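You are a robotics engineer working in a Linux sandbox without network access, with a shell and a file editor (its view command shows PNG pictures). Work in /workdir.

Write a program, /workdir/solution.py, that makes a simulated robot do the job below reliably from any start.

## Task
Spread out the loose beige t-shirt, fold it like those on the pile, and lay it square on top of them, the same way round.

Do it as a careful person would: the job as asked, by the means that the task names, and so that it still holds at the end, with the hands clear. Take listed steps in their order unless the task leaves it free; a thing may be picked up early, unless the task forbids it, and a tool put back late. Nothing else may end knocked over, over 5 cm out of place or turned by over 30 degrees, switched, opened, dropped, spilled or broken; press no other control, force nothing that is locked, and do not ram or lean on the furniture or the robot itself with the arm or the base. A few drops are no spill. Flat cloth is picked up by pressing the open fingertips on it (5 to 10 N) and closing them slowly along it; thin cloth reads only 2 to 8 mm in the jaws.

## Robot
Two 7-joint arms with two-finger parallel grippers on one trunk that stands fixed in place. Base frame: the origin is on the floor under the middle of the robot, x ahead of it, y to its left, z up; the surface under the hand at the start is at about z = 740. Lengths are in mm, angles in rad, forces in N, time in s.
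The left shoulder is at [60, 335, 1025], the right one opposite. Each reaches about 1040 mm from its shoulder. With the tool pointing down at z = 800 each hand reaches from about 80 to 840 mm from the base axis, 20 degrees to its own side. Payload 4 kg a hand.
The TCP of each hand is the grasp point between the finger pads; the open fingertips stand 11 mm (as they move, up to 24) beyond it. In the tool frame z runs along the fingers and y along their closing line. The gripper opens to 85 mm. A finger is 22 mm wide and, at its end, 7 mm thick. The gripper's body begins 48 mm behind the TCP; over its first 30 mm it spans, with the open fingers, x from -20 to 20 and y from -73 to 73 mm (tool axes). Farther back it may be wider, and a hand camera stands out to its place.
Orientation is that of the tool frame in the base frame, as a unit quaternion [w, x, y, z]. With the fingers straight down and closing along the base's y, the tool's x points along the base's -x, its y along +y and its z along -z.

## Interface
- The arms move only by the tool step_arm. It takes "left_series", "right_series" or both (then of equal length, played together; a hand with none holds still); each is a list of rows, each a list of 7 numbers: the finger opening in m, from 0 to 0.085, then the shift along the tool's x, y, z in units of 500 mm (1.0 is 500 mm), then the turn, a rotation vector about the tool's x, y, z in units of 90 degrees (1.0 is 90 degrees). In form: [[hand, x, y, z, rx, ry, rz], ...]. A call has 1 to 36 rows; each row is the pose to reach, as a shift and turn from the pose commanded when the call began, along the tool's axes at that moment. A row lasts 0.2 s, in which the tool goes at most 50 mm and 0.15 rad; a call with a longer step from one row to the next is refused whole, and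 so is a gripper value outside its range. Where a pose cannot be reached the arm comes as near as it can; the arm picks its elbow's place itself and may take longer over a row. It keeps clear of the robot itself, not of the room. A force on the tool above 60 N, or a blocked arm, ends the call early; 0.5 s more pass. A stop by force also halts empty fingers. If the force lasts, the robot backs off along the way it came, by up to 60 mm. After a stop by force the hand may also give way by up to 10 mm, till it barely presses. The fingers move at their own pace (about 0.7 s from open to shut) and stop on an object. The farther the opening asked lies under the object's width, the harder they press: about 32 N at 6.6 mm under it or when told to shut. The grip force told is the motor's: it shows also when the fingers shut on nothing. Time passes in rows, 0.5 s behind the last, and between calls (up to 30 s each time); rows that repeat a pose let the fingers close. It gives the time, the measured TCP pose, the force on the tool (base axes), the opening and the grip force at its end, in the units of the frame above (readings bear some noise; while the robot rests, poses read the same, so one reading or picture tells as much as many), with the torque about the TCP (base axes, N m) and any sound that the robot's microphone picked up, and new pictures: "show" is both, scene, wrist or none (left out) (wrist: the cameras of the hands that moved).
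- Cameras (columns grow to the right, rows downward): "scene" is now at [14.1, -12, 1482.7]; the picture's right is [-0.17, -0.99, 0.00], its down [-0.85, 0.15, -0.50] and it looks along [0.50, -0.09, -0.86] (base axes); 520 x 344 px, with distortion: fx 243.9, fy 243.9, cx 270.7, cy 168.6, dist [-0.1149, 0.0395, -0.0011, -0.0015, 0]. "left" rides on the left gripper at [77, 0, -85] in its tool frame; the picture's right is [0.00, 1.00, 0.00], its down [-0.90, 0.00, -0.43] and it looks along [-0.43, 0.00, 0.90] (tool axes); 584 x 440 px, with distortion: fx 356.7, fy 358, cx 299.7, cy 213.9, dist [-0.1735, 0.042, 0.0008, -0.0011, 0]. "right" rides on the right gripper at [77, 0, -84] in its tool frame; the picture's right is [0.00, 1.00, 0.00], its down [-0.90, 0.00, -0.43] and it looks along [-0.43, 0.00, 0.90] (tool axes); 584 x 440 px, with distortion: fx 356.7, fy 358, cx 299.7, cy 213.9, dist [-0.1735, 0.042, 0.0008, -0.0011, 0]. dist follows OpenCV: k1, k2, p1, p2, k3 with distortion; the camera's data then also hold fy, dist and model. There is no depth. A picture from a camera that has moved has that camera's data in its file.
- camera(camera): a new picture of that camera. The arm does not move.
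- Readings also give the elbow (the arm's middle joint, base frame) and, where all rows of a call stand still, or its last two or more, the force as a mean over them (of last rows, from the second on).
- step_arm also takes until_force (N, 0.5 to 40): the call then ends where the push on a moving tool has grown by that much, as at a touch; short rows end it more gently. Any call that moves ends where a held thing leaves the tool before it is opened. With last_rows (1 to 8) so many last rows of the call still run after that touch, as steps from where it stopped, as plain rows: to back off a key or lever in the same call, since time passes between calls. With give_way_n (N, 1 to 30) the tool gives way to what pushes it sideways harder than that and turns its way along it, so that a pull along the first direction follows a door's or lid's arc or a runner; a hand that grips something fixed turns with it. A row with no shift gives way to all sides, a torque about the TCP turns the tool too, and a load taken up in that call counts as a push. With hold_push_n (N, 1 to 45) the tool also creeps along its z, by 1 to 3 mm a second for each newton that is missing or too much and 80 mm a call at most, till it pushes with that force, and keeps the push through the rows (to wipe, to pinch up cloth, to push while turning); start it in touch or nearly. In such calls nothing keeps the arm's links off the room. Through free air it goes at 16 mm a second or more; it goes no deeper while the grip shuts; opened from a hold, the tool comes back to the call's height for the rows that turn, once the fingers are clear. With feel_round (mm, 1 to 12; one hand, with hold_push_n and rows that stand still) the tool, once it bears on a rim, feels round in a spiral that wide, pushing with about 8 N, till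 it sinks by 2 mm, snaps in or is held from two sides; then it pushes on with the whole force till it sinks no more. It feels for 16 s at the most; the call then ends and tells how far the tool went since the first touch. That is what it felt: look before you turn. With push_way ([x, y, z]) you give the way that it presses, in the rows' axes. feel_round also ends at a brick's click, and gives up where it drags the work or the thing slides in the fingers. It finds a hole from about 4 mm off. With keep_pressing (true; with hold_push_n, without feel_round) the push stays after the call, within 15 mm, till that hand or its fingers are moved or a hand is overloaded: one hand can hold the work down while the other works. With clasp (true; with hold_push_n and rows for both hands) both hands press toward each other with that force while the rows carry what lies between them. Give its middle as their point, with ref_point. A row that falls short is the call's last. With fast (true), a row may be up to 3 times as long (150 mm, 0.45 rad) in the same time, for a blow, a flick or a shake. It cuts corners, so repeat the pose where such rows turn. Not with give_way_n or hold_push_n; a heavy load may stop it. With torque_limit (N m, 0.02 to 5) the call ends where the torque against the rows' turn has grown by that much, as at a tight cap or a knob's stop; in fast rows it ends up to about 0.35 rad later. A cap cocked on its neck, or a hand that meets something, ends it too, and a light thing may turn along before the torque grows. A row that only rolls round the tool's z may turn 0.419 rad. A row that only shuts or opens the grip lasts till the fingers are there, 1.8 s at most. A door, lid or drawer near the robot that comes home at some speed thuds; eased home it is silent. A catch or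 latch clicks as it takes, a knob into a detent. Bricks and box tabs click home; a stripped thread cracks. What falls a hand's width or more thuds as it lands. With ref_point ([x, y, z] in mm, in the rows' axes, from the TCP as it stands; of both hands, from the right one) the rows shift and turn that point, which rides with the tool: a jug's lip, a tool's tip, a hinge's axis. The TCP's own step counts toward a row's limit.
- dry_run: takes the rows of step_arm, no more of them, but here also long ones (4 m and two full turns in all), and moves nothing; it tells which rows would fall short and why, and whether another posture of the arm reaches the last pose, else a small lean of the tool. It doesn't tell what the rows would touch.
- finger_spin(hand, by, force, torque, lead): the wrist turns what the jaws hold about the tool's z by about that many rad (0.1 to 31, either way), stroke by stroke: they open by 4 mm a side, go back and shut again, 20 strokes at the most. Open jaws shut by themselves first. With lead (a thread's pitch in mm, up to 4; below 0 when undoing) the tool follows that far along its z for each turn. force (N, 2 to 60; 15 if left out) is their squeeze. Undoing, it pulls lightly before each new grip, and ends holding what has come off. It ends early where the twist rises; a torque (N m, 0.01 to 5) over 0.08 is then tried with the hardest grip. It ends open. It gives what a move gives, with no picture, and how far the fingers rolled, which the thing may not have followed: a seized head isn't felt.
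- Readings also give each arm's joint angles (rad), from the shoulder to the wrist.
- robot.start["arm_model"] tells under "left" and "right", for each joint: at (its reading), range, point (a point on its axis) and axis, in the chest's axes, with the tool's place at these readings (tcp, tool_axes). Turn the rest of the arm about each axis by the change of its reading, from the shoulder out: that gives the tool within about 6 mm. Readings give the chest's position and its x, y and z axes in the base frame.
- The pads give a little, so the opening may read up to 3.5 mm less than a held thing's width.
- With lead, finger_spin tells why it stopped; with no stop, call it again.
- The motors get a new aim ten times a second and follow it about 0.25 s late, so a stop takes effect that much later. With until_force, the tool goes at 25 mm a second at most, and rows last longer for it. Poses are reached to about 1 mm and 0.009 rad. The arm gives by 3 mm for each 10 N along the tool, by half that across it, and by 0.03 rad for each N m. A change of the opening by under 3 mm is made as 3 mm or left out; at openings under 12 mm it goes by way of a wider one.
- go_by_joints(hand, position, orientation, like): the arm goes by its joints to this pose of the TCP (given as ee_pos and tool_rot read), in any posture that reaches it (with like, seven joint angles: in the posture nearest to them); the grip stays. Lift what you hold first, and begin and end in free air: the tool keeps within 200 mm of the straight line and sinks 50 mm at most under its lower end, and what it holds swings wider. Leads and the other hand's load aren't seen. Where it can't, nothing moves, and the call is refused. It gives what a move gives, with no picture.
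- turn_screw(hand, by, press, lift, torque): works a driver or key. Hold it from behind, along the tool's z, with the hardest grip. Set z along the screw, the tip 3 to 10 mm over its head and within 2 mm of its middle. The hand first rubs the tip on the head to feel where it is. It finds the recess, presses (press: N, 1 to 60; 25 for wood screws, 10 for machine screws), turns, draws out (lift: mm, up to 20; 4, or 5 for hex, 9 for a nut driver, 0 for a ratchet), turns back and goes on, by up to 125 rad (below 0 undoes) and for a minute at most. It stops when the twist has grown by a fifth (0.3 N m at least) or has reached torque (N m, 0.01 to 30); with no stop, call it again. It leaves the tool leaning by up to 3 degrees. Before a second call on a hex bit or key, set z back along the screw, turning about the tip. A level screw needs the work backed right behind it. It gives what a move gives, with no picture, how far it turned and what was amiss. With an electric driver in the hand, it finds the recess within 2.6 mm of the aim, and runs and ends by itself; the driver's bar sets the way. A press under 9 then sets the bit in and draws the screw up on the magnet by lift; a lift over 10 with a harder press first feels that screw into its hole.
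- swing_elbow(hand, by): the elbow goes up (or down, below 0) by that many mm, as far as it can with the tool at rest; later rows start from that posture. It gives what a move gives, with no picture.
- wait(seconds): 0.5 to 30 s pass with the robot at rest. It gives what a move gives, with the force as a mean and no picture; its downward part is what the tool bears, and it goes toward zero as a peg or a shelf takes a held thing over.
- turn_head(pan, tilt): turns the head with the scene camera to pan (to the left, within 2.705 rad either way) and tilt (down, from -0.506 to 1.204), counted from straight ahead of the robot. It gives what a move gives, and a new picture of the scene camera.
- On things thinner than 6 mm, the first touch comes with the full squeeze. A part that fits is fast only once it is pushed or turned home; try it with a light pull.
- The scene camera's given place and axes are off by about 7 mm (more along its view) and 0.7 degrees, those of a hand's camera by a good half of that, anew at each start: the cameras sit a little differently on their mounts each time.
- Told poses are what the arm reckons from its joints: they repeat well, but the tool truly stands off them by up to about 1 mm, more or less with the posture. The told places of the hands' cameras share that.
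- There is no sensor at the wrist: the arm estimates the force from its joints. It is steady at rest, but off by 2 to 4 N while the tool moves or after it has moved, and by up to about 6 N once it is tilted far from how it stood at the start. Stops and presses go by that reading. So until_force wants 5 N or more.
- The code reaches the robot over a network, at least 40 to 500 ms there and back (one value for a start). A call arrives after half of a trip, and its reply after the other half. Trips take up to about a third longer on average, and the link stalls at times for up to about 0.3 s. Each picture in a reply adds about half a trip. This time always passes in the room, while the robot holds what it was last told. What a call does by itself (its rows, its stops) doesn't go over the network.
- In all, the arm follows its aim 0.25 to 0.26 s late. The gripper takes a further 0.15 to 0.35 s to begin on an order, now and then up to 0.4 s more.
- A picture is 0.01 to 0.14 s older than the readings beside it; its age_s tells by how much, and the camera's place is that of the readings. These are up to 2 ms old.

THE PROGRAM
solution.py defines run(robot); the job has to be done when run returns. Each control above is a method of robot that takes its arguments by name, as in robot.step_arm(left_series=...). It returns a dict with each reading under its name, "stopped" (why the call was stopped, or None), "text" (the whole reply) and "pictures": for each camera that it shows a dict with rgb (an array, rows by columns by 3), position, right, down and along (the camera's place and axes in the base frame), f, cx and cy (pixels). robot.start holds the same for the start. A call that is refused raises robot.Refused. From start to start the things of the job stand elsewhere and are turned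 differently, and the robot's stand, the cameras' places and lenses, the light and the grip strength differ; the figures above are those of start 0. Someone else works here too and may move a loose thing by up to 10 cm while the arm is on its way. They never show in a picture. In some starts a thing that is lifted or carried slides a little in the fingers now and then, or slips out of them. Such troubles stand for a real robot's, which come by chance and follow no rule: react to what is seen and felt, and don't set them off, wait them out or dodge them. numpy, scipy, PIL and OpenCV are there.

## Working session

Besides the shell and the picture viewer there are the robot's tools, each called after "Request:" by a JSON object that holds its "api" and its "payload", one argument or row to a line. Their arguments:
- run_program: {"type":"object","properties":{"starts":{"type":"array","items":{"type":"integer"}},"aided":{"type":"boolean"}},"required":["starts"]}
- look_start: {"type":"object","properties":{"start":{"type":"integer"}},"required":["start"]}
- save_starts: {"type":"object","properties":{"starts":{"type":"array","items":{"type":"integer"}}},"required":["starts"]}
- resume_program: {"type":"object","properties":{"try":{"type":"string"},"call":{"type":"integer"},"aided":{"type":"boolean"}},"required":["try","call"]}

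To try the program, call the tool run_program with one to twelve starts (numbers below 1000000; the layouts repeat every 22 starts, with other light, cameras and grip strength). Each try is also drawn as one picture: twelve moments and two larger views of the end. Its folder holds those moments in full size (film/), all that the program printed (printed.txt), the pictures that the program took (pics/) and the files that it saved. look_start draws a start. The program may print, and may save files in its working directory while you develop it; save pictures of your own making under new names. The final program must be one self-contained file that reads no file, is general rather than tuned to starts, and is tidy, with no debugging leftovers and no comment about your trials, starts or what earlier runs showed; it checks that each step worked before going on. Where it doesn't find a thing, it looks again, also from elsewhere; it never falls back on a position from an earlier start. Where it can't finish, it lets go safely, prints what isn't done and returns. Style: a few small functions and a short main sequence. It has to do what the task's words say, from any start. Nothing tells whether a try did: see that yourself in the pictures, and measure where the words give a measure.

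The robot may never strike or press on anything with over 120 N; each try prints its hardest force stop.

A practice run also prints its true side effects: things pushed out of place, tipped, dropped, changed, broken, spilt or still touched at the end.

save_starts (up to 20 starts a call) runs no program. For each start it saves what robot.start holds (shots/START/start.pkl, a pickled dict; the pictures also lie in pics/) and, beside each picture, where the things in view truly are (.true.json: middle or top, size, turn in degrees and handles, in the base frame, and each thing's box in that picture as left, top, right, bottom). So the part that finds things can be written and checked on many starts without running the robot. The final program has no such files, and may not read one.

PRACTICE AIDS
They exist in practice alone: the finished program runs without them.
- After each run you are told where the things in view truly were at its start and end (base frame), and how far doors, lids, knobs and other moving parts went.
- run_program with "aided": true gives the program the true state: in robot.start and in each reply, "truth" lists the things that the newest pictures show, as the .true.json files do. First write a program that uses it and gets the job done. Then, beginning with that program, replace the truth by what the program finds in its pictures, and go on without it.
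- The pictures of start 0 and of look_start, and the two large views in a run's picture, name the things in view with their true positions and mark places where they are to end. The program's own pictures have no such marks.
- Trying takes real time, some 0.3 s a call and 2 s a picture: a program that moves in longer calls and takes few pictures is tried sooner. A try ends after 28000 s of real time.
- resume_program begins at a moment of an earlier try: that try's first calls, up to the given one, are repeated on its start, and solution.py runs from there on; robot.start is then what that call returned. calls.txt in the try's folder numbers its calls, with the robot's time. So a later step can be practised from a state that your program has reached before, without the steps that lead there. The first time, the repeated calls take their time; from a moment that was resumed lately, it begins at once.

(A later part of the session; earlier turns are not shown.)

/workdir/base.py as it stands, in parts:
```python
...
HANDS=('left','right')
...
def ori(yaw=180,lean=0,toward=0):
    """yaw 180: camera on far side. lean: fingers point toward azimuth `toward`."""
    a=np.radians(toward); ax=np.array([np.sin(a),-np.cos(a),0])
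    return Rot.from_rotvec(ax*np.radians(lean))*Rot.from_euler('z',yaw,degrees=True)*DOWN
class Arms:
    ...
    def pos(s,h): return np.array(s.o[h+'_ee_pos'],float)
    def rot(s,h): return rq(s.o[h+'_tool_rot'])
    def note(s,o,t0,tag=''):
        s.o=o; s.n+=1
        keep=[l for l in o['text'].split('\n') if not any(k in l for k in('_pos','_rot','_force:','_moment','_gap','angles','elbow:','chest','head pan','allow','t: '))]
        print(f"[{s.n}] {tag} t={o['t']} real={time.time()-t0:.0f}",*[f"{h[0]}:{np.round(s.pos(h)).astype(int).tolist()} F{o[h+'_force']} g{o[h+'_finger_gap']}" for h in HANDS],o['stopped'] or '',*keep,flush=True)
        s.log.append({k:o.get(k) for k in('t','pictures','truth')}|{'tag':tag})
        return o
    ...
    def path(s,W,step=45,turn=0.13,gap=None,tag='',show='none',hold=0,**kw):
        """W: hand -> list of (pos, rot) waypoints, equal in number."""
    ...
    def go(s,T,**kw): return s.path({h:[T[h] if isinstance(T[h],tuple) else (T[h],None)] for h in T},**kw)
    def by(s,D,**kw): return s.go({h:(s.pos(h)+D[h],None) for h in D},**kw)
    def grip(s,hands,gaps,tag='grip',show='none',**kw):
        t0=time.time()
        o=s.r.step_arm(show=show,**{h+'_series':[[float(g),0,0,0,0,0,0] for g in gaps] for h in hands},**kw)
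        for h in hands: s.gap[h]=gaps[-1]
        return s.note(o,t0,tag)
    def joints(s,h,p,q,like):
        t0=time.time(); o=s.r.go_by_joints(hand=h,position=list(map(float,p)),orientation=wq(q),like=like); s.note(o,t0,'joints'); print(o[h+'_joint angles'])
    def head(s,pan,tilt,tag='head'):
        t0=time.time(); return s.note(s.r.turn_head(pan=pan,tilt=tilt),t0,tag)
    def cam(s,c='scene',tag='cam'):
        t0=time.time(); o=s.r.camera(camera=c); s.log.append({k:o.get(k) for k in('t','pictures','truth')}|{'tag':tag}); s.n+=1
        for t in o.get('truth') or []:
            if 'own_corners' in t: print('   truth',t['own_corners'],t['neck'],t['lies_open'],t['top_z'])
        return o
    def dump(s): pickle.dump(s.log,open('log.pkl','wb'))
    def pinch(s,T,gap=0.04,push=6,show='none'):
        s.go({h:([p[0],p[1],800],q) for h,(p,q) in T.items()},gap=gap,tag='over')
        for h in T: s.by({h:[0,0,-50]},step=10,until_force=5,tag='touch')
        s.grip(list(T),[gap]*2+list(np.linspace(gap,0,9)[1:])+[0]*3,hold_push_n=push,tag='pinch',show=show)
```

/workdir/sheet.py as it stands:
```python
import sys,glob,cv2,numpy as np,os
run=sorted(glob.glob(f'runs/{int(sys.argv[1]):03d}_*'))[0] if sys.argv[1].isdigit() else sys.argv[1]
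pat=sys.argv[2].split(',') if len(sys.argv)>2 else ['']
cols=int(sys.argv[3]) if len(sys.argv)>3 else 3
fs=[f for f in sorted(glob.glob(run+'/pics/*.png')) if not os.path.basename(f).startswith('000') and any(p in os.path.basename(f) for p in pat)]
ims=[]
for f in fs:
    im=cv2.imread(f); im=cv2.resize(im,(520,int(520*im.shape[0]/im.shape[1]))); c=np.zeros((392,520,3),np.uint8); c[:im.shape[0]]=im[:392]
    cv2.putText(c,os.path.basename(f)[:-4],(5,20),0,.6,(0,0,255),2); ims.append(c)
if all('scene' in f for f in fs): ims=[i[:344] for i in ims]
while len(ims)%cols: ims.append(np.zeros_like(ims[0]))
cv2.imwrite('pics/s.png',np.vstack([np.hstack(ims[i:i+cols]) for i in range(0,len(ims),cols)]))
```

View /workdir/pics/s.png

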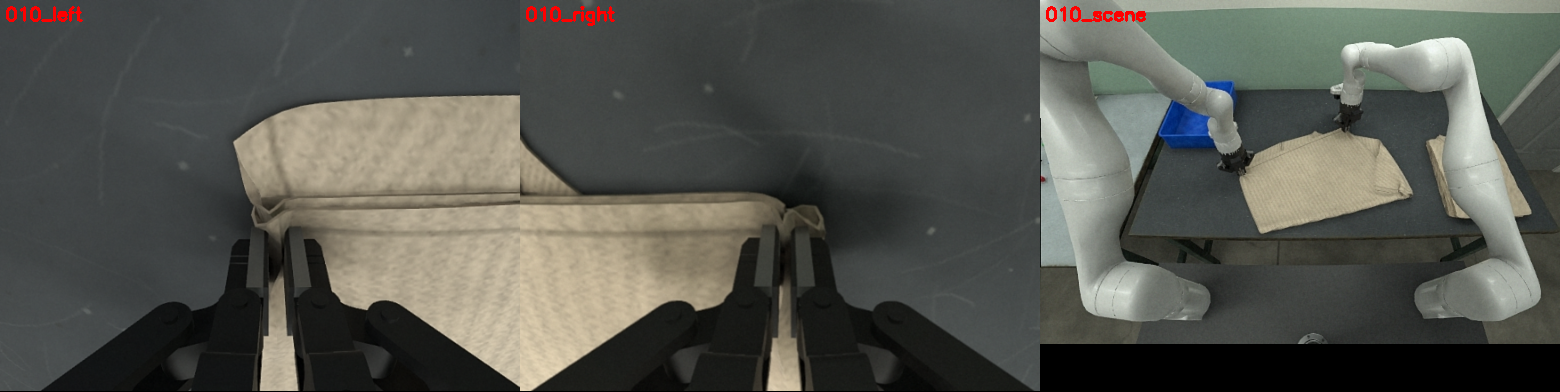

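```bash
cd /workdir; ls runs/005_start0/pics/*.png; python3 sheet.py 5 011,012,013,014
```

```text
runs/005_start0/pics/000_left.png
runs/005_start0/pics/000_right.png
runs/005_start0/pics/000_scene.png
runs/005_start0/pics/005_scene.png
runs/005_start0/pics/010_left.png
runs/005_start0/pics/010_right.png
runs/005_start0/pics/010_scene.png
runs/005_start0/pics/011_left.png
runs/005_start0/pics/011_right.png
runs/005_start0/pics/011_scene.png
runs/005_start0/pics/012_left.png
runs/005_start0/pics/012_right.png
runs/005_start0/pics/012_scene.png
runs/005_start0/pics/013_left.png
runs/005_start0/pics/013_right.png
runs/005_start0/pics/013_scene.png
runs/005_start0/pics/014_scene.png
```

View /workdir/pics/s.png

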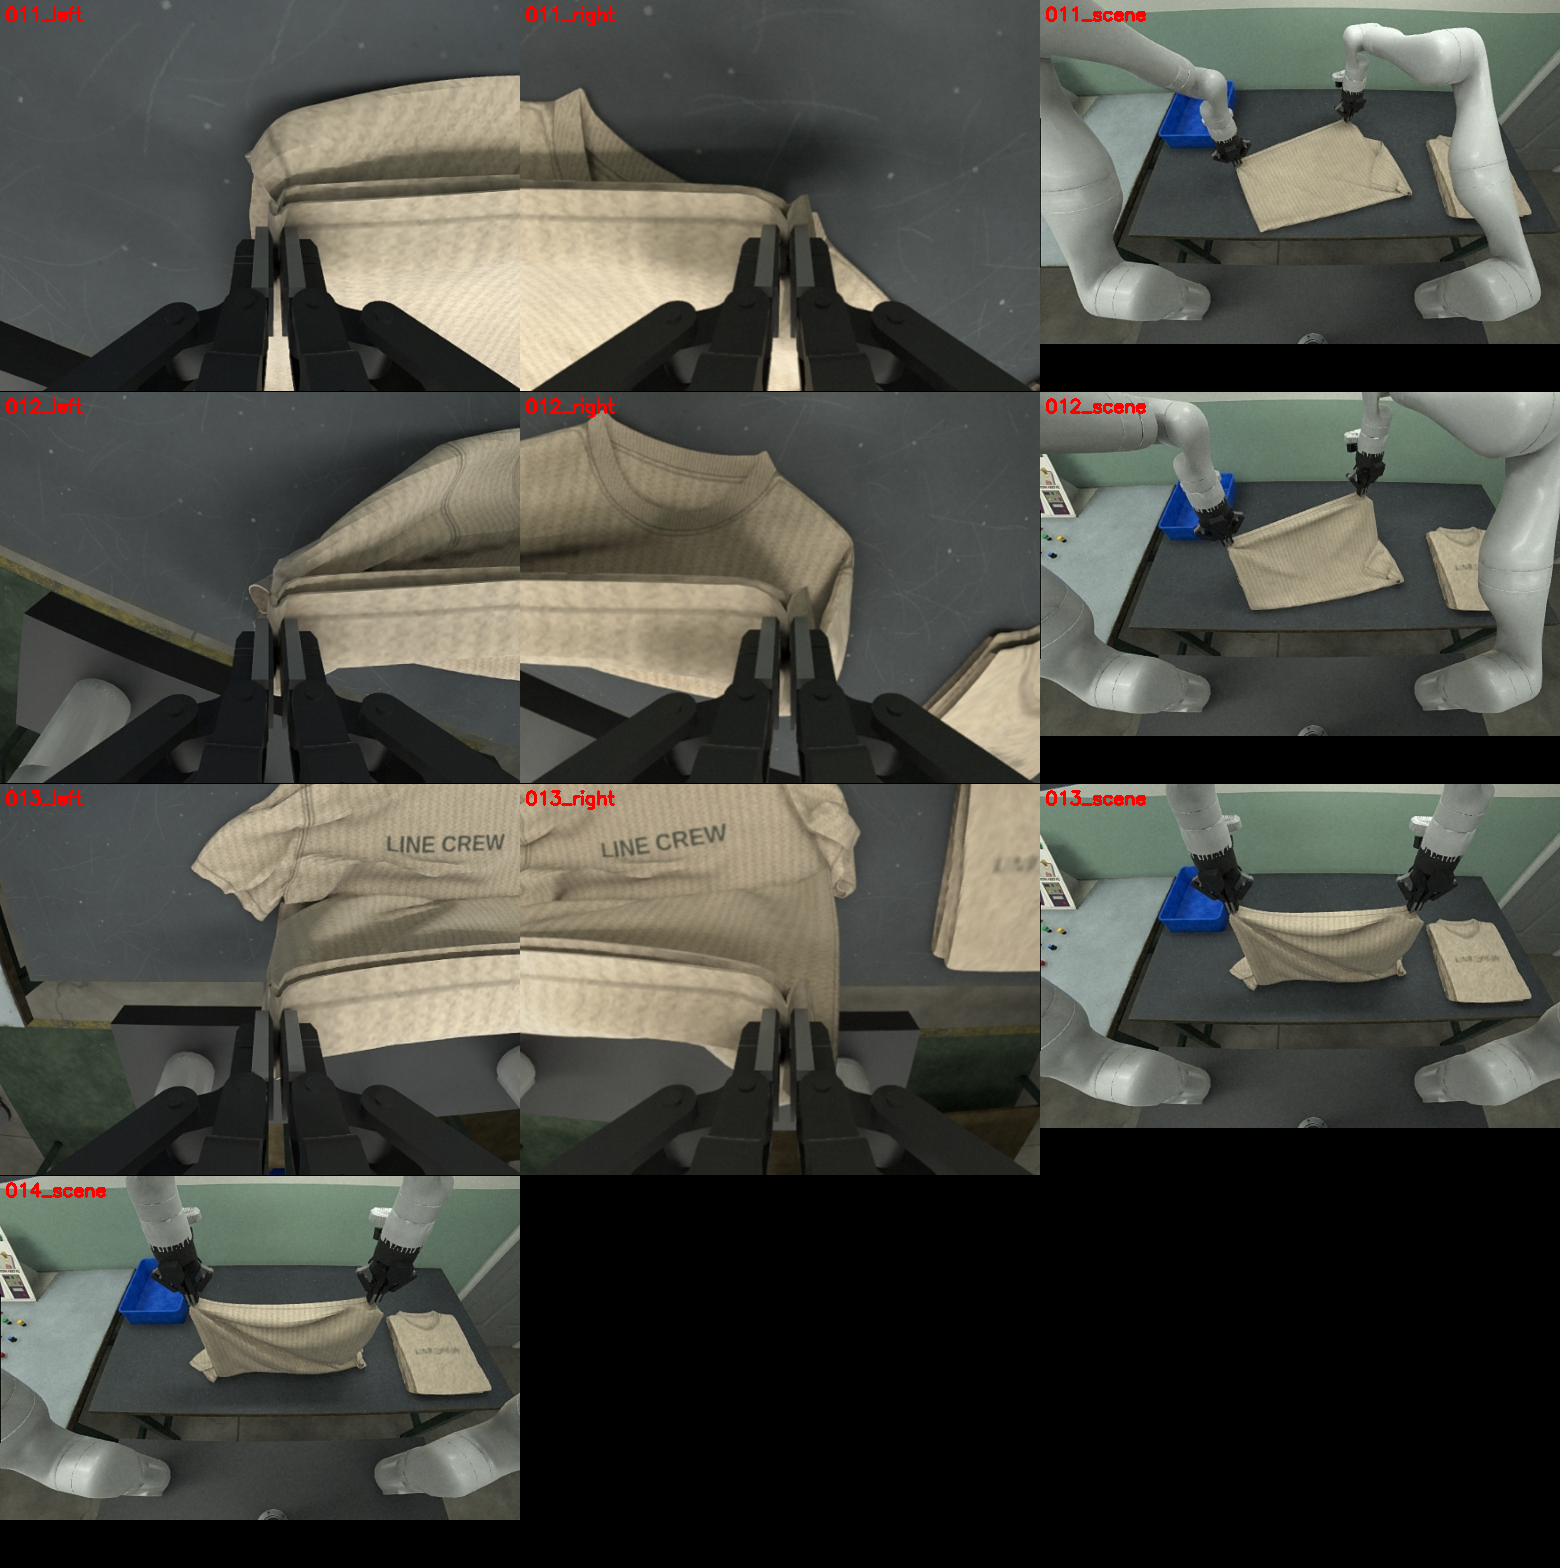

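```bash
cd /workdir; python3 - <<'E'
s=open('base.py').read()
i=s.index('    def pinch')
s=s[:i]+'''    def pinch(s,T,gap=0.04,push=6,show='none',z=775,n=3):
        s.go({h:([p[0],p[1],z+25],q) for h,(p,q) in T.items()},gap=gap,tag='over')
        t0=time.time()
        s.go({h:([p[0],p[1],z],q) for h,(p,q) in T.items()},step=13,tag='down')
        s.grip(list(T),[gap]*3,hold_push_n=push,tag='press')
        s.grip(list(T),list(np.linspace(gap,0,n+1)[1:]),hold_push_n=push,tag='pinch',show=show)
def thing(o,name='beige t-shirt'): return [t for t in o['truth'] if t['name']==name][0]
def unit(v): return np.array(v,float)/np.linalg.norm(v)
'''
open('base.py','w').write(s)
E
cat > e2.py <<'E'
def run(robot):
    a=Arms(robot)
    try:
        t=thing(robot.start); k={467:0,452:1,466:2}[int(t['centre'][0])]
        gap,push=[(0.025,5),(0.04,3),(0.03,6)][k]
        a.joints('left',[450,300,950],ori(180),[0,0.6,0,1.4,0,1.1,0])
        a.joints('right',[450,-300,950],ori(180),[0,0.6,0,1.4,0,1.1,0])
        a.head(0,1.0)
        L,R=np.array(t['own_corners'])[:2,:2]; e=unit(L-R); n=np.array([e[1],-e[0]]); yaw=180+np.degrees(np.arctan2(n[1],n[0]))
        ins=gap*500+8
        a.pinch({'left':(L-e*ins-n*16,ori(yaw)),'right':(R+e*ins-n*16,ori(yaw))},gap=gap,push=push,show='wrist')
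        w=(np.linalg.norm(L-R)-2*ins-gap*500)/2
        c=(a.pos('left')+a.pos('right'))/2; yc=[20,150,100][k]; xe=[240,190,190][k]
        def both(x,y,z,yw,lean):
            d=np.array([-np.sin(np.radians(yw)),np.cos(np.radians(yw)),0])*w
            return {'left':(np.array([x,y,z])+d,ori(180+yw,lean,yw)),'right':(np.array([x,y,z])-d,ori(180+yw,lean,yw))}
        def follow(L,**kw):
            B=[both(*l) for l in L]; return a.path({h:[b[h] for b in B] for h in HANDS},**kw)
        follow([(c[0]-10,c[1],830,yaw-180,0),(520,(c[1]+yc)/2,1100,(yaw-180)/2,25)],show='both',tag='lift')
        follow([(400,yc,1400,0,65),(xe+[0,-40,0][k],yc,[1470,1420,1470][k],0,80)],show='both',tag='hang')
        if k==2: follow([(xe+50,yc,1370,0,70),(xe+350,yc,1000,0,50),(xe+680,yc,800,0,35),(xe+680,yc,770,0,35)],show='both',tag='lay')
        else: follow([(xe+30,yc,1370,0,70),(xe+350,yc,1070,0,50),(xe+680,yc,770,0,35)],show='both',tag='lay')
        a.cam()
    finally: a.dump()
E
cat base.py e2.py > solution.py
```

```text
(no output)
```

Request:
{"api": "run_program", "payload": {
  "starts": [0,1,2],
  "aided": true
}}

```text
start 0: the program ran to its end; ended at 38 s after 11 calls; force stops 0; side effects: none; picture: runs/006_start0/film.png
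truly, at the start (base frame, mm): beige t-shirt middle [467.0, -50.0, 745.0], its own corners (two of the hem, then the upper outer ends) [[486.0, 284.0, 748.0], [712.0, -157.0, 742.0], [431.0, -213.0, 752.0], [531.0, 272.0, 741.0]], the middle of its top edge [656.0, -93.0, 742.0], 54% lying open; folded beige t-shirt middle [469.0, -594.0, 769.0], turned -89.0 degrees; folded beige t-shirt middle [486.0, -589.0, 749.0], turned -91.0 degrees; blue laundry tote middle [745.0, 450.0, 782.0], turned 0.0 degrees
truly, at the end (base frame, mm): beige t-shirt middle [394.0, -70.0, 756.0], its own corners (two of the hem, then the upper outer ends) [[475.0, 46.0, 754.0], [658.0, -281.0, 742.0], [277.0, -243.0, 751.0], [386.0, 261.0, 756.0]], the middle of its top edge [238.0, -23.0, 704.0], 42% lying open
[1] joints t=8.8 real=4 l:[450, 300, 950] F[1.0, -1.6, -0.2] g85.1 r:[465, -282, 1026] F[0.7, -1.8, -0.6] g85.1 
[-0.201, 0.328, -0.354, 1.819, 0.127, 1.018, -0.201]
[2] joints t=17.1 real=4 l:[450, 300, 950] F[0.7, -1.2, 0.1] g85.1 r:[450, -300, 950] F[1.1, -0.5, -0.8] g85.1 
[-0.223, 0.332, -0.384, 1.819, 0.14, 1.021, -0.215]
[3] head t=18.5 real=2 l:[450, 300, 950] F[0.7, -1.2, 0.2] g85.1 r:[450, -300, 950] F[1.1, -0.4, -0.8] g85.1 
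[4] over t=21.1 real=1 l:[481, 259, 800] F[0.8, 1.4, 1.1] g25.5 r:[689, -146, 800] F[0.2, -2.4, -0.2] g25.2 
[5] down t=22.2 real=2 l:[481, 259, 775] F[1.0, 0.9, 1.4] g25.5 r:[689, -146, 776] F[-0.2, -1.5, -1.8] g25.2 
[6] press t=23.6 real=5 l:[481, 259, 771] F[1.4, 0.7, 1.2] g25.5 r:[688, -146, 767] F[0.2, -1.1, 0.9] g25.2  left_mean force: [1.38, 0.83, 1.0] right_mean force: [0.51, -1.59, -0.71]
[7] pinch t=27.6 real=26 l:[481, 258, 769] F[0.2, 1.4, 4.7] g1.1 r:[690, -145, 766] F[0.5, 1.9, 4.5] g1.1  left_mean force: [0.25, 1.38, 4.68] right_mean force: [-0.4, -0.35, 4.94]
[8] lift t=30.4 real=18 l:[469, 253, 1098] F[1.0, 0.0, -1.4] g0.7 r:[572, -178, 1095] F[0.4, -2.2, -2.3] g1.1 
[9] hang t=34.6 real=23 l:[241, 239, 1470] F[0.2, 0.0, -0.5] g0.4 r:[242, -199, 1471] F[1.5, -2.5, -1.5] g0.7 
[10] lay t=37.3 real=20 l:[431, 240, 1218] F[0.6, 1.7, -0.3] g0.0 r:[432, -203, 1219] F[1.9, -0.1, -1.4] g0.0 stopped in row 9 (left hand): the held thing left the tool; the commanded pose is now the measured one stopped in row 9 (left hand): the held thing left the tool; the commanded pose is now the measured one
   truth [[475.0, 46.0, 754.0], [658.0, -281.0, 742.0], [277.0, -243.0, 751.0], [386.0, 261.0, 756.0]] [238.0, -23.0, 704.0] 0.42 817.0

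start 1: the program ran to its end; ended at 37 s after 11 calls; force stops 0; side effects: crew tee is still touched; picture: runs/006_start1/film.png
truly, at the start (base frame, mm): beige t-shirt middle [452.0, 79.0, 745.0], its own corners (two of the hem, then the upper outer ends) [[456.0, 414.0, 748.0], [702.0, -18.0, 742.0], [423.0, -85.0, 752.0], [502.0, 403.0, 741.0]], the middle of its top edge [643.0, 45.0, 742.0], 54% lying open; blue laundry tote middle [695.0, 600.0, 782.0], turned 0.0 degrees; folded beige t-shirt middle [419.0, -444.0, 769.0], turned -89.0 degrees; folded beige t-shirt middle [436.0, -439.0, 749.0], turned -91.0 degrees
truly, at the end (base frame, mm): beige t-shirt middle [362.0, 141.0, 1026.0], its own corners (two of the hem, then the upper outer ends) [[359.0, 360.0, 1392.0], [407.0, -57.0, 1398.0], [334.0, -116.0, 832.0], [321.0, 393.0, 812.0]], the middle of its top edge [382.0, 133.0, 742.0], 13% lying open
[1] joints t=8.2 real=3 l:[450, 300, 950] F[0.4, -1.0, -1.1] g85.1 r:[528, -127, 998] F[-0.2, -0.2, 0.1] g85.1 
[-0.182, 0.323, -0.333, 1.824, 0.127, 1.012, -0.208]
[2] joints t=16.6 real=4 l:[450, 300, 950] F[0.3, -1.2, -1.1] g85.1 r:[450, -300, 950] F[0.6, 0.6, -0.1] g85.1 
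[-0.187, 0.325, -0.344, 1.82, 0.129, 1.018, -0.206]
[3] head t=17.9 real=1 l:[450, 300, 950] F[0.4, -1.2, -1.1] g85.1 r:[450, -300, 950] F[0.6, 0.7, -0.2] g85.1 
[4] over t=20.4 real=1 l:[456, 381, 800] F[0.1, -0.5, 0.8] g40.5 r:[675, -2, 800] F[0.0, -0.5, 1.4] g40.0 
[5] down t=21.6 real=2 l:[456, 382, 775] F[0.4, 0.1, 0.9] g40.5 r:[675, -2, 776] F[0.4, -0.6, -0.6] g40.0 
[6] press t=22.8 real=4 l:[456, 382, 773] F[0.3, -0.3, 0.7] g40.5 r:[675, -2, 771] F[1.1, -0.3, 1.2] g40.0  left_mean force: [0.51, -0.13, 0.78] right_mean force: [1.03, -0.53, 0.27]
[7] pinch t=30.4 real=46 l:[456, 381, 769] F[0.7, -1.6, 2.9] g2.0 r:[675, -2, 768] F[0.1, -0.7, 2.8] g2.0  left_mean force: [0.76, -0.86, 2.99] right_mean force: [0.15, -0.48, 3.0]
[8] lift t=32.8 real=17 l:[466, 373, 1100] F[0.8, -0.2, -0.8] g2.0 r:[572, -33, 1099] F[1.8, -0.3, -2.1] g2.0 
[9] hang t=35.3 real=16 l:[358, 360, 1403] F[-0.9, 1.0, -0.8] g2.0 r:[368, -60, 1402] F[2.4, -0.3, -1.8] g2.0  right hand out of reach, approached as far as the arm can: row 9 (row 9: the arm would meet the robot's body; short by 9.0 mm and 0.017 rad)
[10] lay t=36.2 real=6 l:[324, 360, 1394] F[-1.2, 0.3, -1.7] g2.0 r:[367, -60, 1402] F[3.8, -0.3, -0.9] g2.0  right hand out of reach, approached as far as the arm can: row 1 (row 1: the arm would meet the robot's body; short by 38.0 mm and 0.017 rad)
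   truth [[359.0, 360.0, 1392.0], [407.0, -56.0, 1398.0], [335.0, -110.0, 831.0], [331.0, 392.0, 812.0]] [382.0, 133.0, 742.0] 0.13 1410.0

start 2: the program ran to its end; ended at 42 s after 11 calls; force stops 0; side effects: crew tee is still touched; picture: runs/006_start2/film.png
truly, at the start (base frame, mm): beige t-shirt middle [466.0, 31.0, 745.0], its own corners (two of the hem, then the upper outer ends) [[445.0, 365.0, 748.0], [722.0, -46.0, 742.0], [449.0, -135.0, 752.0], [491.0, 358.0, 741.0]], the middle of its top edge [658.0, 11.0, 742.0], 54% lying open; folded beige t-shirt middle [419.0, -494.0, 769.0], turned -89.0 degrees
truly, at the end (base frame, mm): beige t-shirt middle [366.0, 90.0, 1033.0], its own corners (two of the hem, then the upper outer ends) [[356.0, 313.0, 1397.0], [404.0, -110.0, 1406.0], [379.0, -155.0, 825.0], [322.0, 341.0, 818.0]], the middle of its top edge [361.0, 77.0, 742.0], 13% lying open
[1] joints t=8.6 real=4 l:[450, 300, 951] F[1.0, 0.7, 0.8] g85.2 r:[427, -172, 1076] F[0.2, 0.1, 0.6] g85.2 
[-0.194, 0.326, -0.349, 1.817, 0.126, 1.021, -0.197]
[2] joints t=17.5 real=4 l:[450, 300, 950] F[0.2, 0.1, 1.0] g85.2 r:[450, -300, 950] F[0.7, 1.1, 1.1] g85.2 
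[-0.18, 0.326, -0.326, 1.817, 0.117, 1.019, -0.194]
[3] head t=19.1 real=1 l:[450, 300, 950] F[0.4, 0.1, 0.9] g85.2 r:[450, -300, 950] F[0.7, 1.1, 1.1] g85.2 
[4] over t=22.0 real=1 l:[445, 337, 801] F[-0.4, -0.3, 1.0] g30.4 r:[696, -36, 799] F[-0.1, -0.2, 0.1] g30.0 
[5] down t=23.3 real=2 l:[445, 338, 775] F[-0.7, -0.1, 0.3] g30.4 r:[695, -36, 775] F[0.9, 0.9, 0.7] g30.0 
[6] press t=25.0 real=6 l:[444, 337, 768] F[0.8, -1.0, 2.0] g30.4 r:[695, -36, 767] F[-0.4, 1.2, 1.1] g30.0  left_mean force: [0.24, -0.58, 0.67] right_mean force: [0.07, 0.77, 0.72]
[7] pinch t=32.5 real=55 l:[446, 336, 768] F[1.5, -2.2, 5.9] g2.8 r:[696, -35, 767] F[-1.5, -0.1, 6.1] g1.6  left_mean force: [1.59, -2.27, 5.97] right_mean force: [-0.95, 0.83, 5.97]
[8] lift t=35.9 real=22 l:[458, 334, 1097] F[0.7, -1.3, -1.3] g2.4 r:[584, -82, 1096] F[0.0, 1.0, 0.2] g1.6 
[9] hang t=39.1 real=17 l:[357, 317, 1413] F[-0.9, -4.0, -3.2] g2.4 r:[368, -116, 1410] F[-1.5, 0.0, 0.3] g1.6  right hand out of reach, approached as far as the arm can: row 9 (row 9: the arm would meet the robot's body; short by 10.0 mm and 0.017 rad)
[10] lay t=40.9 real=8 l:[318, 317, 1399] F[-1.1, -4.6, -3.1] g2.4 r:[366, -115, 1410] F[-1.1, -0.5, 0.8] g1.6  right hand out of reach, approached as far as the arm can: row 1 (row 1: the arm would meet the robot's body; short by 43.0 mm and 0.017 rad)
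   truth [[356.0, 313.0, 1397.0], [404.0, -110.0, 1406.0], [393.0, -160.0, 825.0], [335.0, 345.0, 818.0]] [361.0, 77.0, 742.0] 0.13 1417.0
```

```bash
cd /workdir; ls runs
```

```text
002_start1
004_start0
005_start0
006_start0
006_start1
006_start2
```

```bash
cd /workdir; python3 sheet.py runs/006_start0 010,011,012,013; cp pics/s.png pics/a.png; python3 sheet.py runs/006_start1 010,011,012;  cp pics/s.png pics/b.png; python3 sheet.py runs/006_start2 010,011,012; python3 -c "
import cv2,numpy as np
cv2.imwrite('pics/s.png',cv2.resize(np.hstack([cv2.imread('pics/b.png'),cv2.imread('pics/s.png')]),None,fx=.6,fy=.6,interpolation=cv2.INTER_AREA));cv2.imwrite('pics/a.png',cv2.resize(cv2.imread('pics/a.png'),None,fx=.7,fy=.7,interpolation=cv2.INTER_AREA))"
```

```text
(no output)
```

View /workdir/pics/a.png

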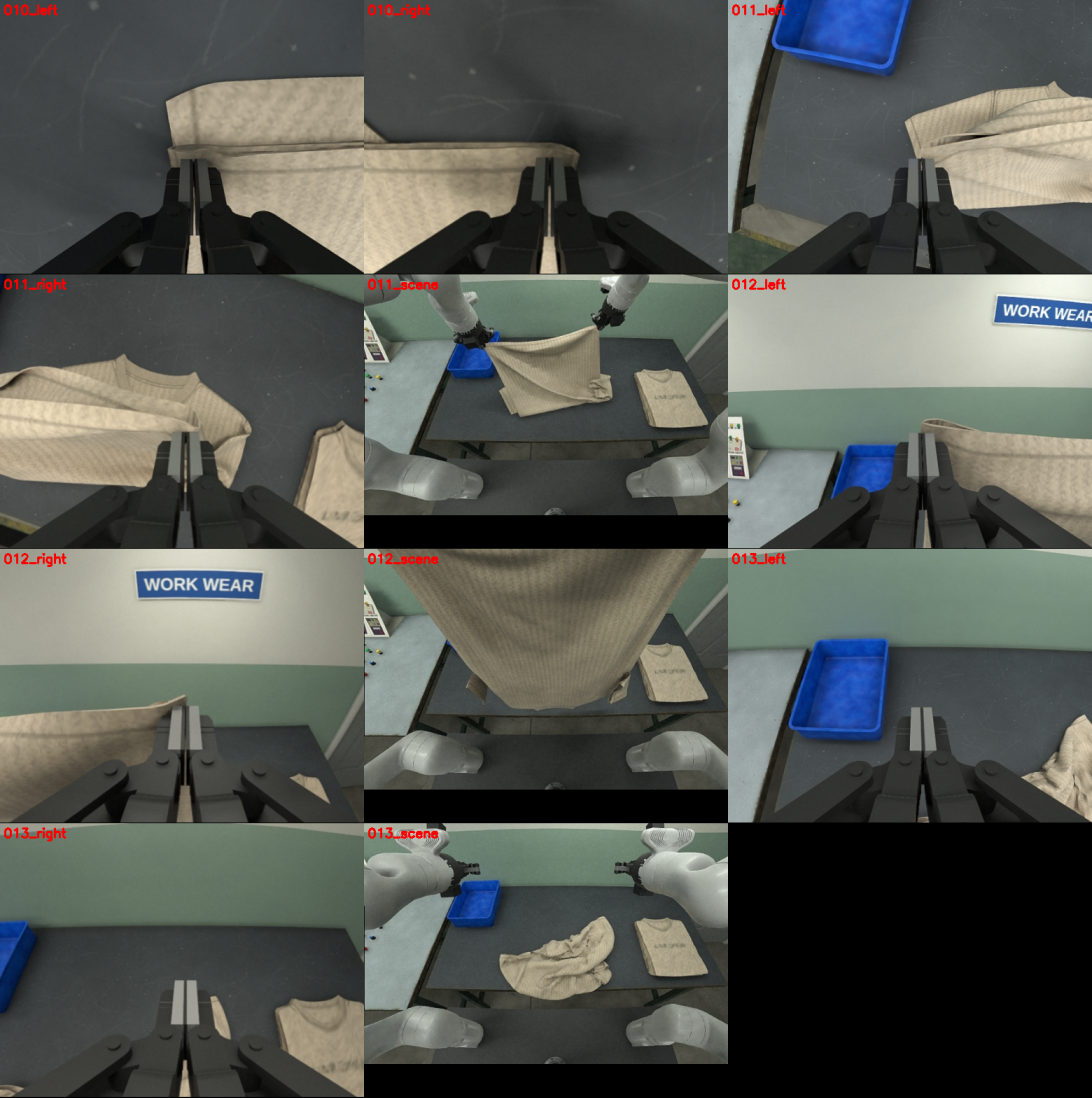

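View /workdir/pics/s.png

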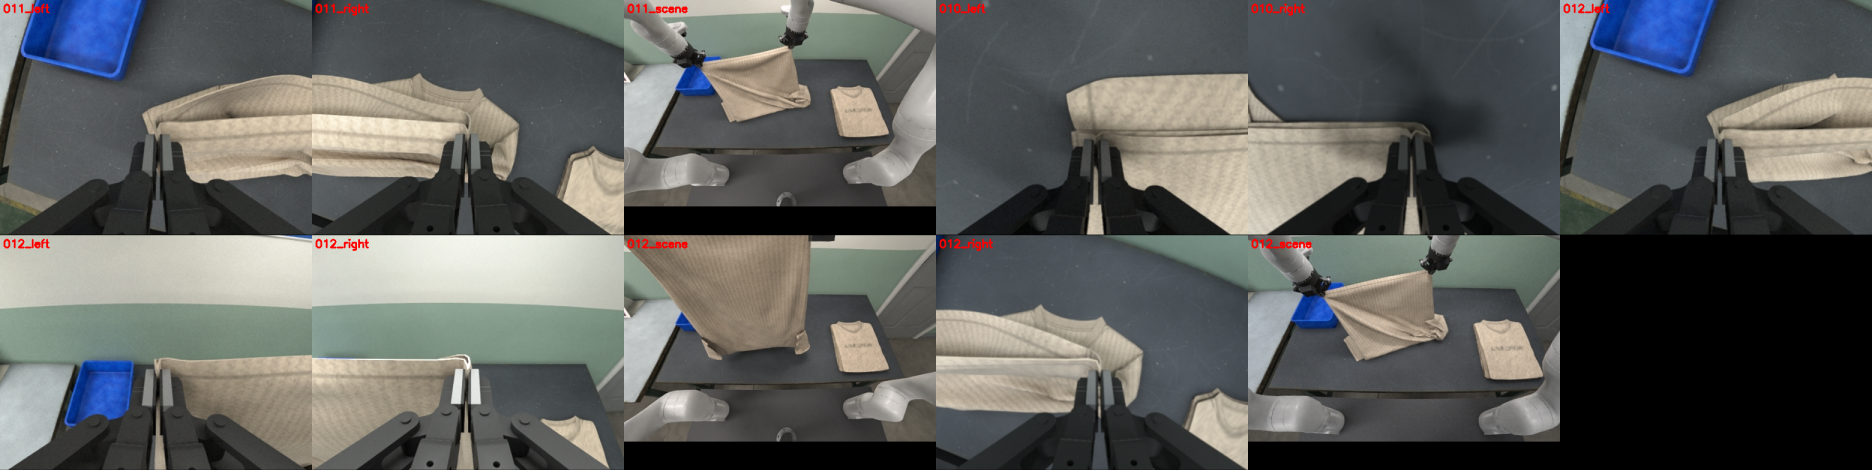

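```bash
cd /workdir; python3 - <<'E'
import json
C=[[int(v) for v in json.load(open(f'shots/{s}/pics/000_scene.true.json'))['things'][0]['centre'][:2]] for s in range(22)]
s=open('base.py').read()
s+=f'''
CENTRES={C}
def layout(robot): return int(np.argmin(np.linalg.norm(np.array(CENTRES)-thing(robot.start)['centre'][:2],axis=1)))
def az(v): return np.degrees(np.arctan2(v[1],v[0]))
def dirv(a): return np.array([np.cos(np.radians(a)),np.sin(np.radians(a))])
def tcp_for(p,q,gap,z=743):
    tip=24-13*(gap/0.085)**2; R=q.as_matrix(); x=R[:,0]*np.sign(-R[2,0]) if abs(R[2,0])>0.05 else np.zeros(3)
    c=R[:,2]*tip+x*11
    return np.array([p[0]-c[0]*0.5,p[1]-c[1]*0.5,z-c[2]])
'''
open('base.py','w').write(s)
E
cat > e3.py <<'E'
def run(robot):
    a=Arms(robot)
    try:
        t=thing(robot.start); k=layout(robot)
        V=[('along',40,6,28,0,3),('along',60,6,38,0,3),('along',85,6,50,0,3),('along',40,10,28,0,3),('along',60,6,15,0,3),('perp',40,6,28,0,3),
           ('perp',60,6,15,0,3),('perp',70,6,0,0,3),('along',50,7,33,30,3),('along',50,7,33,55,3),('along',50,7,33,0,1),('along',50,7,33,0,0)][k]
        print('VARIANT',V); mode,gap,push,ins,lean,n=V; gap/=1000
        a.joints('right',[450,-300,950],ori(180),[0,0.6,0,1.4,0,1.1,0])
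        L,R=np.array(t['own_corners'])[:2,:2]; e=unit(L-R); nn=np.array([e[1],-e[0]]); yaw=180+az(nn)
        p=R+e*ins-nn*18 if mode=='along' else R+e*18-nn*ins
        q=ori(yaw,lean,yaw-180) if mode=='along' else ori(yaw-90)
        P=tcp_for(p,q,gap); H=R+e*260-nn*30
        a.go({'right':(P+[0,0,30],q),'left':([*H,800],ori(0,15,-90))},gap=gap,tag='over')
        a.by({'left':[0,0,-45]},step=10,until_force=12,tag='lpress')
        a.grip(['left'],[gap]*3,hold_push_n=25,keep_pressing=True)
        a.go({'right':P+[0,0,4]},step=13,hold=2,tag='down'); bias=a.o['right_force'][2]
        way=[float(v) for v in a.rot('right').inv().apply([0,0,-1])]
        kw=dict(hold_push_n=float(max(1,push+bias)),push_way=way)
        a.grip(['right'],[gap]*6,tag='press',**kw)
        if n: a.grip(['right'],list(np.linspace(gap,0,n+1)[1:]),tag='pinch',**kw)
        else:
            t0=time.time(); a.note(robot.step_arm(right_series=[[float(g),0.0004*(i%2),0,0,0,0,0] for i,g in enumerate(list(np.linspace(gap,0,9)[1:])+[0,0,0])],**kw),t0,'pinch2'); a.gap['right']=0
        a.by({'right':[*(e*10),45]},step=20,hold=2,tag='lift',show='wrist')
        for i in range(7):
            o=a.by({'right':[*(-e*(14 if i<2 else 8)),0]},step=10,hold=2,tag='pull')
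            if o['stopped'] or o['right_finger_gap']<0.3: break
    finally: a.dump()
E
cat base.py e3.py > solution.py
```

```text
(no output)
```

Request:
{"api": "run_program", "payload": {
  "starts": [0,1,2,3,4,5,6,7,8,9,10,11],
  "aided": true
}}

```text
start 0: the program ran to its end; ended at 35 s after 15 calls; force stops 0; side effects: crew tee is still touched; picture: runs/007_start0/film.png
truly, at the start (base frame, mm): beige t-shirt middle [467.0, -50.0, 745.0], its own corners (two of the hem, then the upper outer ends) [[486.0, 284.0, 748.0], [712.0, -157.0, 742.0], [431.0, -213.0, 752.0], [531.0, 272.0, 741.0]], the middle of its top edge [656.0, -93.0, 742.0], 54% lying open; folded beige t-shirt middle [469.0, -594.0, 769.0], turned -89.0 degrees; folded beige t-shirt middle [486.0, -589.0, 749.0], turned -91.0 degrees; blue laundry tote middle [745.0, 450.0, 782.0], turned 0.0 degrees
truly, at the end (base frame, mm): beige t-shirt middle [480.0, -56.0, 748.0], its own corners (two of the hem, then the upper outer ends) [[513.0, 262.0, 748.0], [721.0, -179.0, 769.0], [448.0, -214.0, 752.0], [541.0, 261.0, 741.0]], the middle of its top edge [657.0, -96.0, 742.0], 50% lying open; blue laundry tote middle [745.0, 450.0, 782.0], turned 0.0 degrees
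.2] g40.0  left_mean force: [-0.54, 5.42, 10.01] left_still pressing with: 25 right_mean force: [2.73, -0.89, -0.13]
[5] down t=17.0 real=19 l:[569, 51, 759] F[-2.4, 3.5, 22.3] g44.4 r:[683, -141, 768] F[0.9, -0.5, -1.6] g40.0  left_mean force: [-2.18, 4.03, 21.82] left_still pressing with: 25 right_mean force: [0.84, -0.49, -1.63]
[6] press t=18.9 real=22 l:[569, 49, 759] F[-2.2, 2.0, 23.0] g44.8 r:[683, -140, 765] F[-1.2, -2.0, 4.4] g40.3  left_mean force: [-2.24, 2.0, 23.0] left_still pressing with: 25 right_mean force: [-0.61, -1.56, 2.63]
[7] pinch t=22.8 real=67 l:[569, 49, 759] F[-2.1, 1.9, 23.0] g44.8 r:[683, -138, 767] F[-1.9, 0.4, 4.0] g4.1  left_mean force: [-2.21, 1.93, 23.07] left_still pressing with: 25 right_mean force: [-1.11, 0.5, 4.59]
[8] lift t=24.6 real=29 l:[569, 49, 759] F[-2.3, 2.0, 23.1] g44.8 r:[678, -131, 808] F[1.0, -0.8, -1.8] g4.1  left_mean force: [-2.29, 1.95, 23.16] left_still pressing with: 25 right_mean force: [0.86, -0.58, -1.51]
[9] pull t=26.2 real=23 l:[570, 49, 759] F[-2.2, 2.0, 23.1] g44.8 r:[684, -143, 807] F[-1.0, 0.9, -2.4] g4.1  left_mean force: [-2.23, 1.94, 23.08] left_still pressing with: 25 right_mean force: [-0.91, 1.16, -2.2]
[10] pull t=27.8 real=27 l:[570, 49, 759] F[-1.8, 1.6, 22.9] g44.8 r:[689, -152, 807] F[-1.7, 4.1, -2.1] g4.1  left_mean force: [-1.83, 1.61, 22.83] left_still pressing with: 25 right_mean force: [-1.76, 3.96, -2.35]
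[11] pull t=29.1 real=23 l:[570, 49, 759] F[-1.4, 1.2, 22.8] g44.8 r:[691, -158, 806] F[-3.9, 7.0, -3.1] g4.1  left_mean force: [-1.41, 1.19, 22.77] left_still pressing with: 25 right_mean force: [-3.79, 6.75, -3.14]
[12] pull t=30.5 real=28 l:[571, 48, 759] F[-0.8, 0.3, 22.2] g44.4 r:[694, -163, 806] F[-4.4, 7.5, -4.5] g4.1  left_mean force: [-0.77, 0.33, 22.28] left_still pressing with: 25 right_mean force: [-4.56, 7.78, -3.67]
[13] pull t=31.8 real=24 l:[572, 48, 760] F[0.7, -0.3, 21.6] g43.7 r:[697, -169, 806] F[-7.3, 10.5, -3.6] g4.1  left_mean force: [0.64, -0.4, 21.59] left_still pressing with: 25 right_mean force: [-7.28, 10.43, -3.55]
[14] pull t=33.1 real=22 l:[574, 48, 760] F[2.6, -0.8, 20.9] g42.5 r:[700, -175, 805] F[-7.2, 8.6, -3.1] g4.1  left_mean force: [2.62, -0.75, 20.83] left_still pressing with: 25 right_mean force: [-7.08, 8.76, -3.11]
[15] pull t=34.4 real=22 l:[574, 47, 760] F[4.1, -2.6, 19.5] g42.5 r:[703, -180, 805] F[-7.4, 12.1, -3.5] g4.1  left_mean force: [4.12, -2.64, 19.42] left_still pressing with: 25 right_mean force: [-7.62, 12.06, -3.51]

start 1: the program ran to its end; ended at 32 s after 15 calls; force stops 0; side effects: crew tee is still touched; picture: runs/007_start1/film.png
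truly, at the start (base frame, mm): beige t-shirt middle [452.0, 79.0, 745.0], its own corners (two of the hem, then the upper outer ends) [[456.0, 414.0, 748.0], [702.0, -18.0, 742.0], [423.0, -85.0, 752.0], [502.0, 403.0, 741.0]], the middle of its top edge [643.0, 45.0, 742.0], 54% lying open; blue laundry tote middle [695.0, 600.0, 782.0], turned 0.0 degrees; folded beige t-shirt middle [419.0, -444.0, 769.0], turned -89.0 degrees; folded beige t-shirt middle [436.0, -439.0, 749.0], turned -91.0 degrees
truly, at the end (base frame, mm): beige t-shirt middle [466.0, 72.0, 748.0], its own corners (two of the hem, then the upper outer ends) [[488.0, 390.0, 747.0], [704.0, -29.0, 773.0], [437.0, -84.0, 759.0], [516.0, 388.0, 741.0]], the middle of its top edge [645.0, 37.0, 742.0], 50% lying open; blue laundry tote middle [695.0, 600.0, 782.0], turned 0.0 degrees
 left_mean force: [0.03, 2.59, 6.88] left_still pressing with: 25 right_mean force: [-0.92, 0.11, -0.58]
[5] down t=17.1 real=20 l:[549, 182, 753] F[-4.5, -2.2, 23.2] g64.5 r:[667, 6, 765] F[0.1, -0.1, 0.3] g60.5  left_mean force: [-3.81, -0.26, 21.39] left_still pressing with: 25 right_mean force: [-0.18, -0.28, 0.34]
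[6] press t=18.8 real=18 l:[549, 182, 753] F[-4.3, -2.3, 23.2] g64.5 r:[667, 6, 762] F[-0.7, -1.1, 6.8] g60.7  left_mean force: [-4.28, -2.14, 23.15] left_still pressing with: 25 right_mean force: [-0.3, -0.72, 4.93]
[7] pinch t=22.0 real=61 l:[550, 182, 753] F[-3.9, -2.5, 23.1] g64.5 r:[665, 12, 767] F[-2.2, 4.7, 6.1] g4.0  left_mean force: [-3.96, -2.32, 23.04] left_still pressing with: 25 right_mean force: [-2.42, 3.77, 7.07]
[8] lift t=23.6 real=27 l:[550, 182, 753] F[-4.1, -2.4, 23.1] g64.5 r:[659, 18, 806] F[-1.5, 1.6, -2.2] g4.0  left_mean force: [-4.09, -2.43, 23.26] left_still pressing with: 25 right_mean force: [-1.63, 1.66, -1.89]
[9] pull t=25.0 real=21 l:[550, 182, 753] F[-3.6, -2.6, 23.0] g64.5 r:[664, 9, 805] F[-4.8, 6.6, -0.6] g4.0  left_mean force: [-3.61, -2.6, 23.07] left_still pressing with: 25 right_mean force: [-4.74, 6.37, -0.82]
[10] pull t=26.4 real=20 l:[551, 182, 754] F[-1.0, -3.0, 22.8] g64.0 r:[668, 0, 804] F[-6.6, 9.3, -2.1] g4.4  left_mean force: [-1.03, -3.06, 22.77] left_still pressing with: 25 right_mean force: [-6.43, 9.29, -1.94]
[11] pull t=27.5 real=18 l:[554, 184, 754] F[2.7, -1.9, 21.4] g62.5 r:[673, -6, 804] F[-7.5, 9.9, -2.4] g4.4  left_mean force: [2.36, -2.77, 22.28] left_still pressing with: 25 right_mean force: [-7.87, 10.39, -2.39]
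[12] pull t=28.7 real=18 l:[555, 182, 754] F[4.6, -4.1, 20.6] g62.7 r:[675, -10, 804] F[-9.2, 12.5, -3.6] g4.4  left_mean force: [4.66, -3.97, 20.54] left_still pressing with: 25 right_mean force: [-8.98, 12.35, -3.57]
[13] pull t=29.9 real=18 l:[555, 181, 754] F[5.7, -6.0, 20.0] g62.7 r:[678, -16, 803] F[-9.6, 13.8, -2.8] g4.4  left_mean force: [5.76, -6.06, 19.95] left_still pressing with: 25 right_mean force: [-9.78, 13.62, -3.0]
[14] pull t=31.1 real=19 l:[556, 179, 754] F[7.4, -8.5, 19.1] g62.7 r:[680, -21, 803] F[-10.6, 15.7, -3.5] g4.4  left_mean force: [7.42, -8.49, 19.06] left_still pressing with: 25 right_mean force: [-10.57, 15.64, -3.55]
[15] pull t=32.2 real=21 l:[556, 177, 754] F[8.7, -10.9, 18.5] g63.1 r:[683, -26, 802] F[-13.5, 16.1, -3.5] g4.4  left_mean force: [8.62, -10.84, 18.3] left_still pressing with: 25 right_mean force: [-13.49, 16.35, -3.38]

start 2: the program ran to its end; ended at 37 s after 15 calls; force stops 0; side effects: crew tee is still touched; picture: runs/007_start2/film.png
truly, at the start (base frame, mm): beige t-shirt middle [466.0, 31.0, 745.0], its own corners (two of the hem, then the upper outer ends) [[445.0, 365.0, 748.0], [722.0, -46.0, 742.0], [449.0, -135.0, 752.0], [491.0, 358.0, 741.0]], the middle of its top edge [658.0, 11.0, 742.0], 54% lying open; folded beige t-shirt middle [419.0, -494.0, 769.0], turned -89.0 degrees
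truly, at the end (base frame, mm): beige t-shirt middle [483.0, 22.0, 749.0], its own corners (two of the hem, then the upper outer ends) [[486.0, 330.0, 759.0], [722.0, -52.0, 769.0], [459.0, -133.0, 764.0], [514.0, 337.0, 741.0]], the middle of its top edge [661.0, 5.0, 742.0], 48% lying open; blue laundry tote middle [695.0, 550.0, 782.0], turned 0.0 degrees
81] F[-0.2, 1.7, 0.1] g85.2  left_mean force: [-4.53, 5.38, 15.22] left_still pressing with: 25 right_mean force: [-0.11, 1.68, 0.01]
[5] down t=17.8 real=13 l:[555, 157, 758] F[-5.5, 9.0, 22.8] g85.6 r:[679, -14, 758] F[0.1, -0.5, 1.1] g85.2  left_mean force: [-5.52, 8.96, 22.8] left_still pressing with: 25 right_mean force: [0.12, -0.28, 1.03]
[6] press t=20.0 real=17 l:[555, 157, 758] F[-5.4, 8.8, 22.7] g85.6 r:[679, -14, 754] F[-0.7, -0.5, 6.3] g85.6  left_mean force: [-5.46, 8.91, 22.72] left_still pressing with: 25 right_mean force: [-0.05, -0.14, 4.31]
[7] pinch t=23.9 real=67 l:[557, 156, 755] F[-2.0, 9.2, 22.8] g84.4 r:[678, -9, 767] F[-1.3, 6.4, 6.1] g4.0  left_mean force: [-3.27, 8.26, 21.89] left_still pressing with: 25 right_mean force: [-2.53, 6.0, 9.0]
[8] lift t=25.8 real=28 l:[557, 156, 755] F[-2.5, 9.2, 23.0] g84.0 r:[673, -6, 805] F[-0.6, 2.6, -1.1] g4.0  left_mean force: [-2.26, 9.18, 23.07] left_still pressing with: 25 right_mean force: [-0.45, 2.5, -1.04]
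[9] pull t=27.8 real=27 l:[557, 155, 754] F[-1.8, 7.8, 22.1] g83.6 r:[681, -16, 806] F[-1.9, 3.7, 0.2] g4.0  left_mean force: [-1.52, 7.84, 21.65] left_still pressing with: 25 right_mean force: [-2.03, 3.71, 0.21]
[10] pull t=29.6 real=31 l:[558, 153, 752] F[0.5, 5.6, 21.9] g82.8 r:[688, -26, 806] F[-2.5, 5.3, 0.2] g4.0  left_mean force: [-0.39, 5.13, 21.2] left_still pressing with: 25 right_mean force: [-2.22, 5.23, -0.01]
[11] pull t=31.2 real=25 l:[558, 152, 750] F[0.7, 5.0, 22.9] g82.4 r:[691, -32, 804] F[-3.2, 5.5, -1.1] g4.0  left_mean force: [0.64, 4.84, 21.97] left_still pressing with: 25 right_mean force: [-3.15, 5.56, -1.14]
[12] pull t=32.7 real=27 l:[559, 151, 750] F[0.8, 3.8, 22.9] g82.4 r:[694, -37, 804] F[-4.7, 7.7, -0.4] g4.0  left_mean force: [1.1, 3.64, 22.38] left_still pressing with: 25 right_mean force: [-4.62, 7.66, -0.44]
[13] pull t=34.2 real=28 l:[559, 149, 749] F[1.7, 2.7, 23.8] g82.0 r:[698, -42, 805] F[-5.9, 8.6, -2.2] g4.0  left_mean force: [1.74, 2.83, 23.63] left_still pressing with: 25 right_mean force: [-5.76, 8.67, -1.78]
[14] pull t=35.7 real=30 l:[560, 148, 749] F[2.9, 0.2, 22.6] g82.0 r:[701, -47, 804] F[-7.2, 11.6, -1.6] g4.0  left_mean force: [3.02, 0.32, 22.47] left_still pressing with: 25 right_mean force: [-6.99, 11.37, -1.88]
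[15] pull t=37.2 real=26 l:[561, 146, 749] F[4.1, -1.3, 21.2] g82.0 r:[705, -52, 804] F[-7.9, 13.2, -2.1] g4.0  left_mean force: [3.95, -1.48, 21.12] left_still pressing with: 25 right_mean force: [-7.93, 13.12, -2.05]

start 3: the program ran to its end; ended at 36 s after 15 calls; force stops 0; side effects: crew tee is still touched; picture: runs/007_start3/film.png
truly, at the start (base frame, mm): beige t-shirt middle [502.0, 20.0, 745.0], its own corners (two of the hem, then the upper outer ends) [[522.0, 354.0, 748.0], [747.0, -88.0, 742.0], [465.0, -143.0, 752.0], [567.0, 342.0, 741.0]], the middle of its top edge [691.0, -23.0, 742.0], 54% lying open; folded beige t-shirt middle [469.0, -494.0, 769.0], turned -89.0 degrees; folded beige t-shirt middle [486.0, -489.0, 749.0], turned -91.0 degrees
truly, at the end (base frame, mm): beige t-shirt middle [514.0, 14.0, 748.0], its own corners (two of the hem, then the upper outer ends) [[551.0, 329.0, 757.0], [750.0, -106.0, 765.0], [481.0, -143.0, 752.0], [578.0, 330.0, 741.0]], the middle of its top edge [692.0, -27.0, 742.0], 51% lying open
 g40.1  left_mean force: [-1.42, 4.21, 9.63] left_still pressing with: 25 right_mean force: [-1.61, -2.31, 0.01]
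[5] down t=17.1 real=29 l:[605, 120, 759] F[-3.7, 3.1, 22.9] g45.6 r:[718, -71, 769] F[-3.4, -2.5, -2.6] g40.1  left_mean force: [-3.19, 4.36, 20.95] left_still pressing with: 25 right_mean force: [-3.26, -2.46, -2.56]
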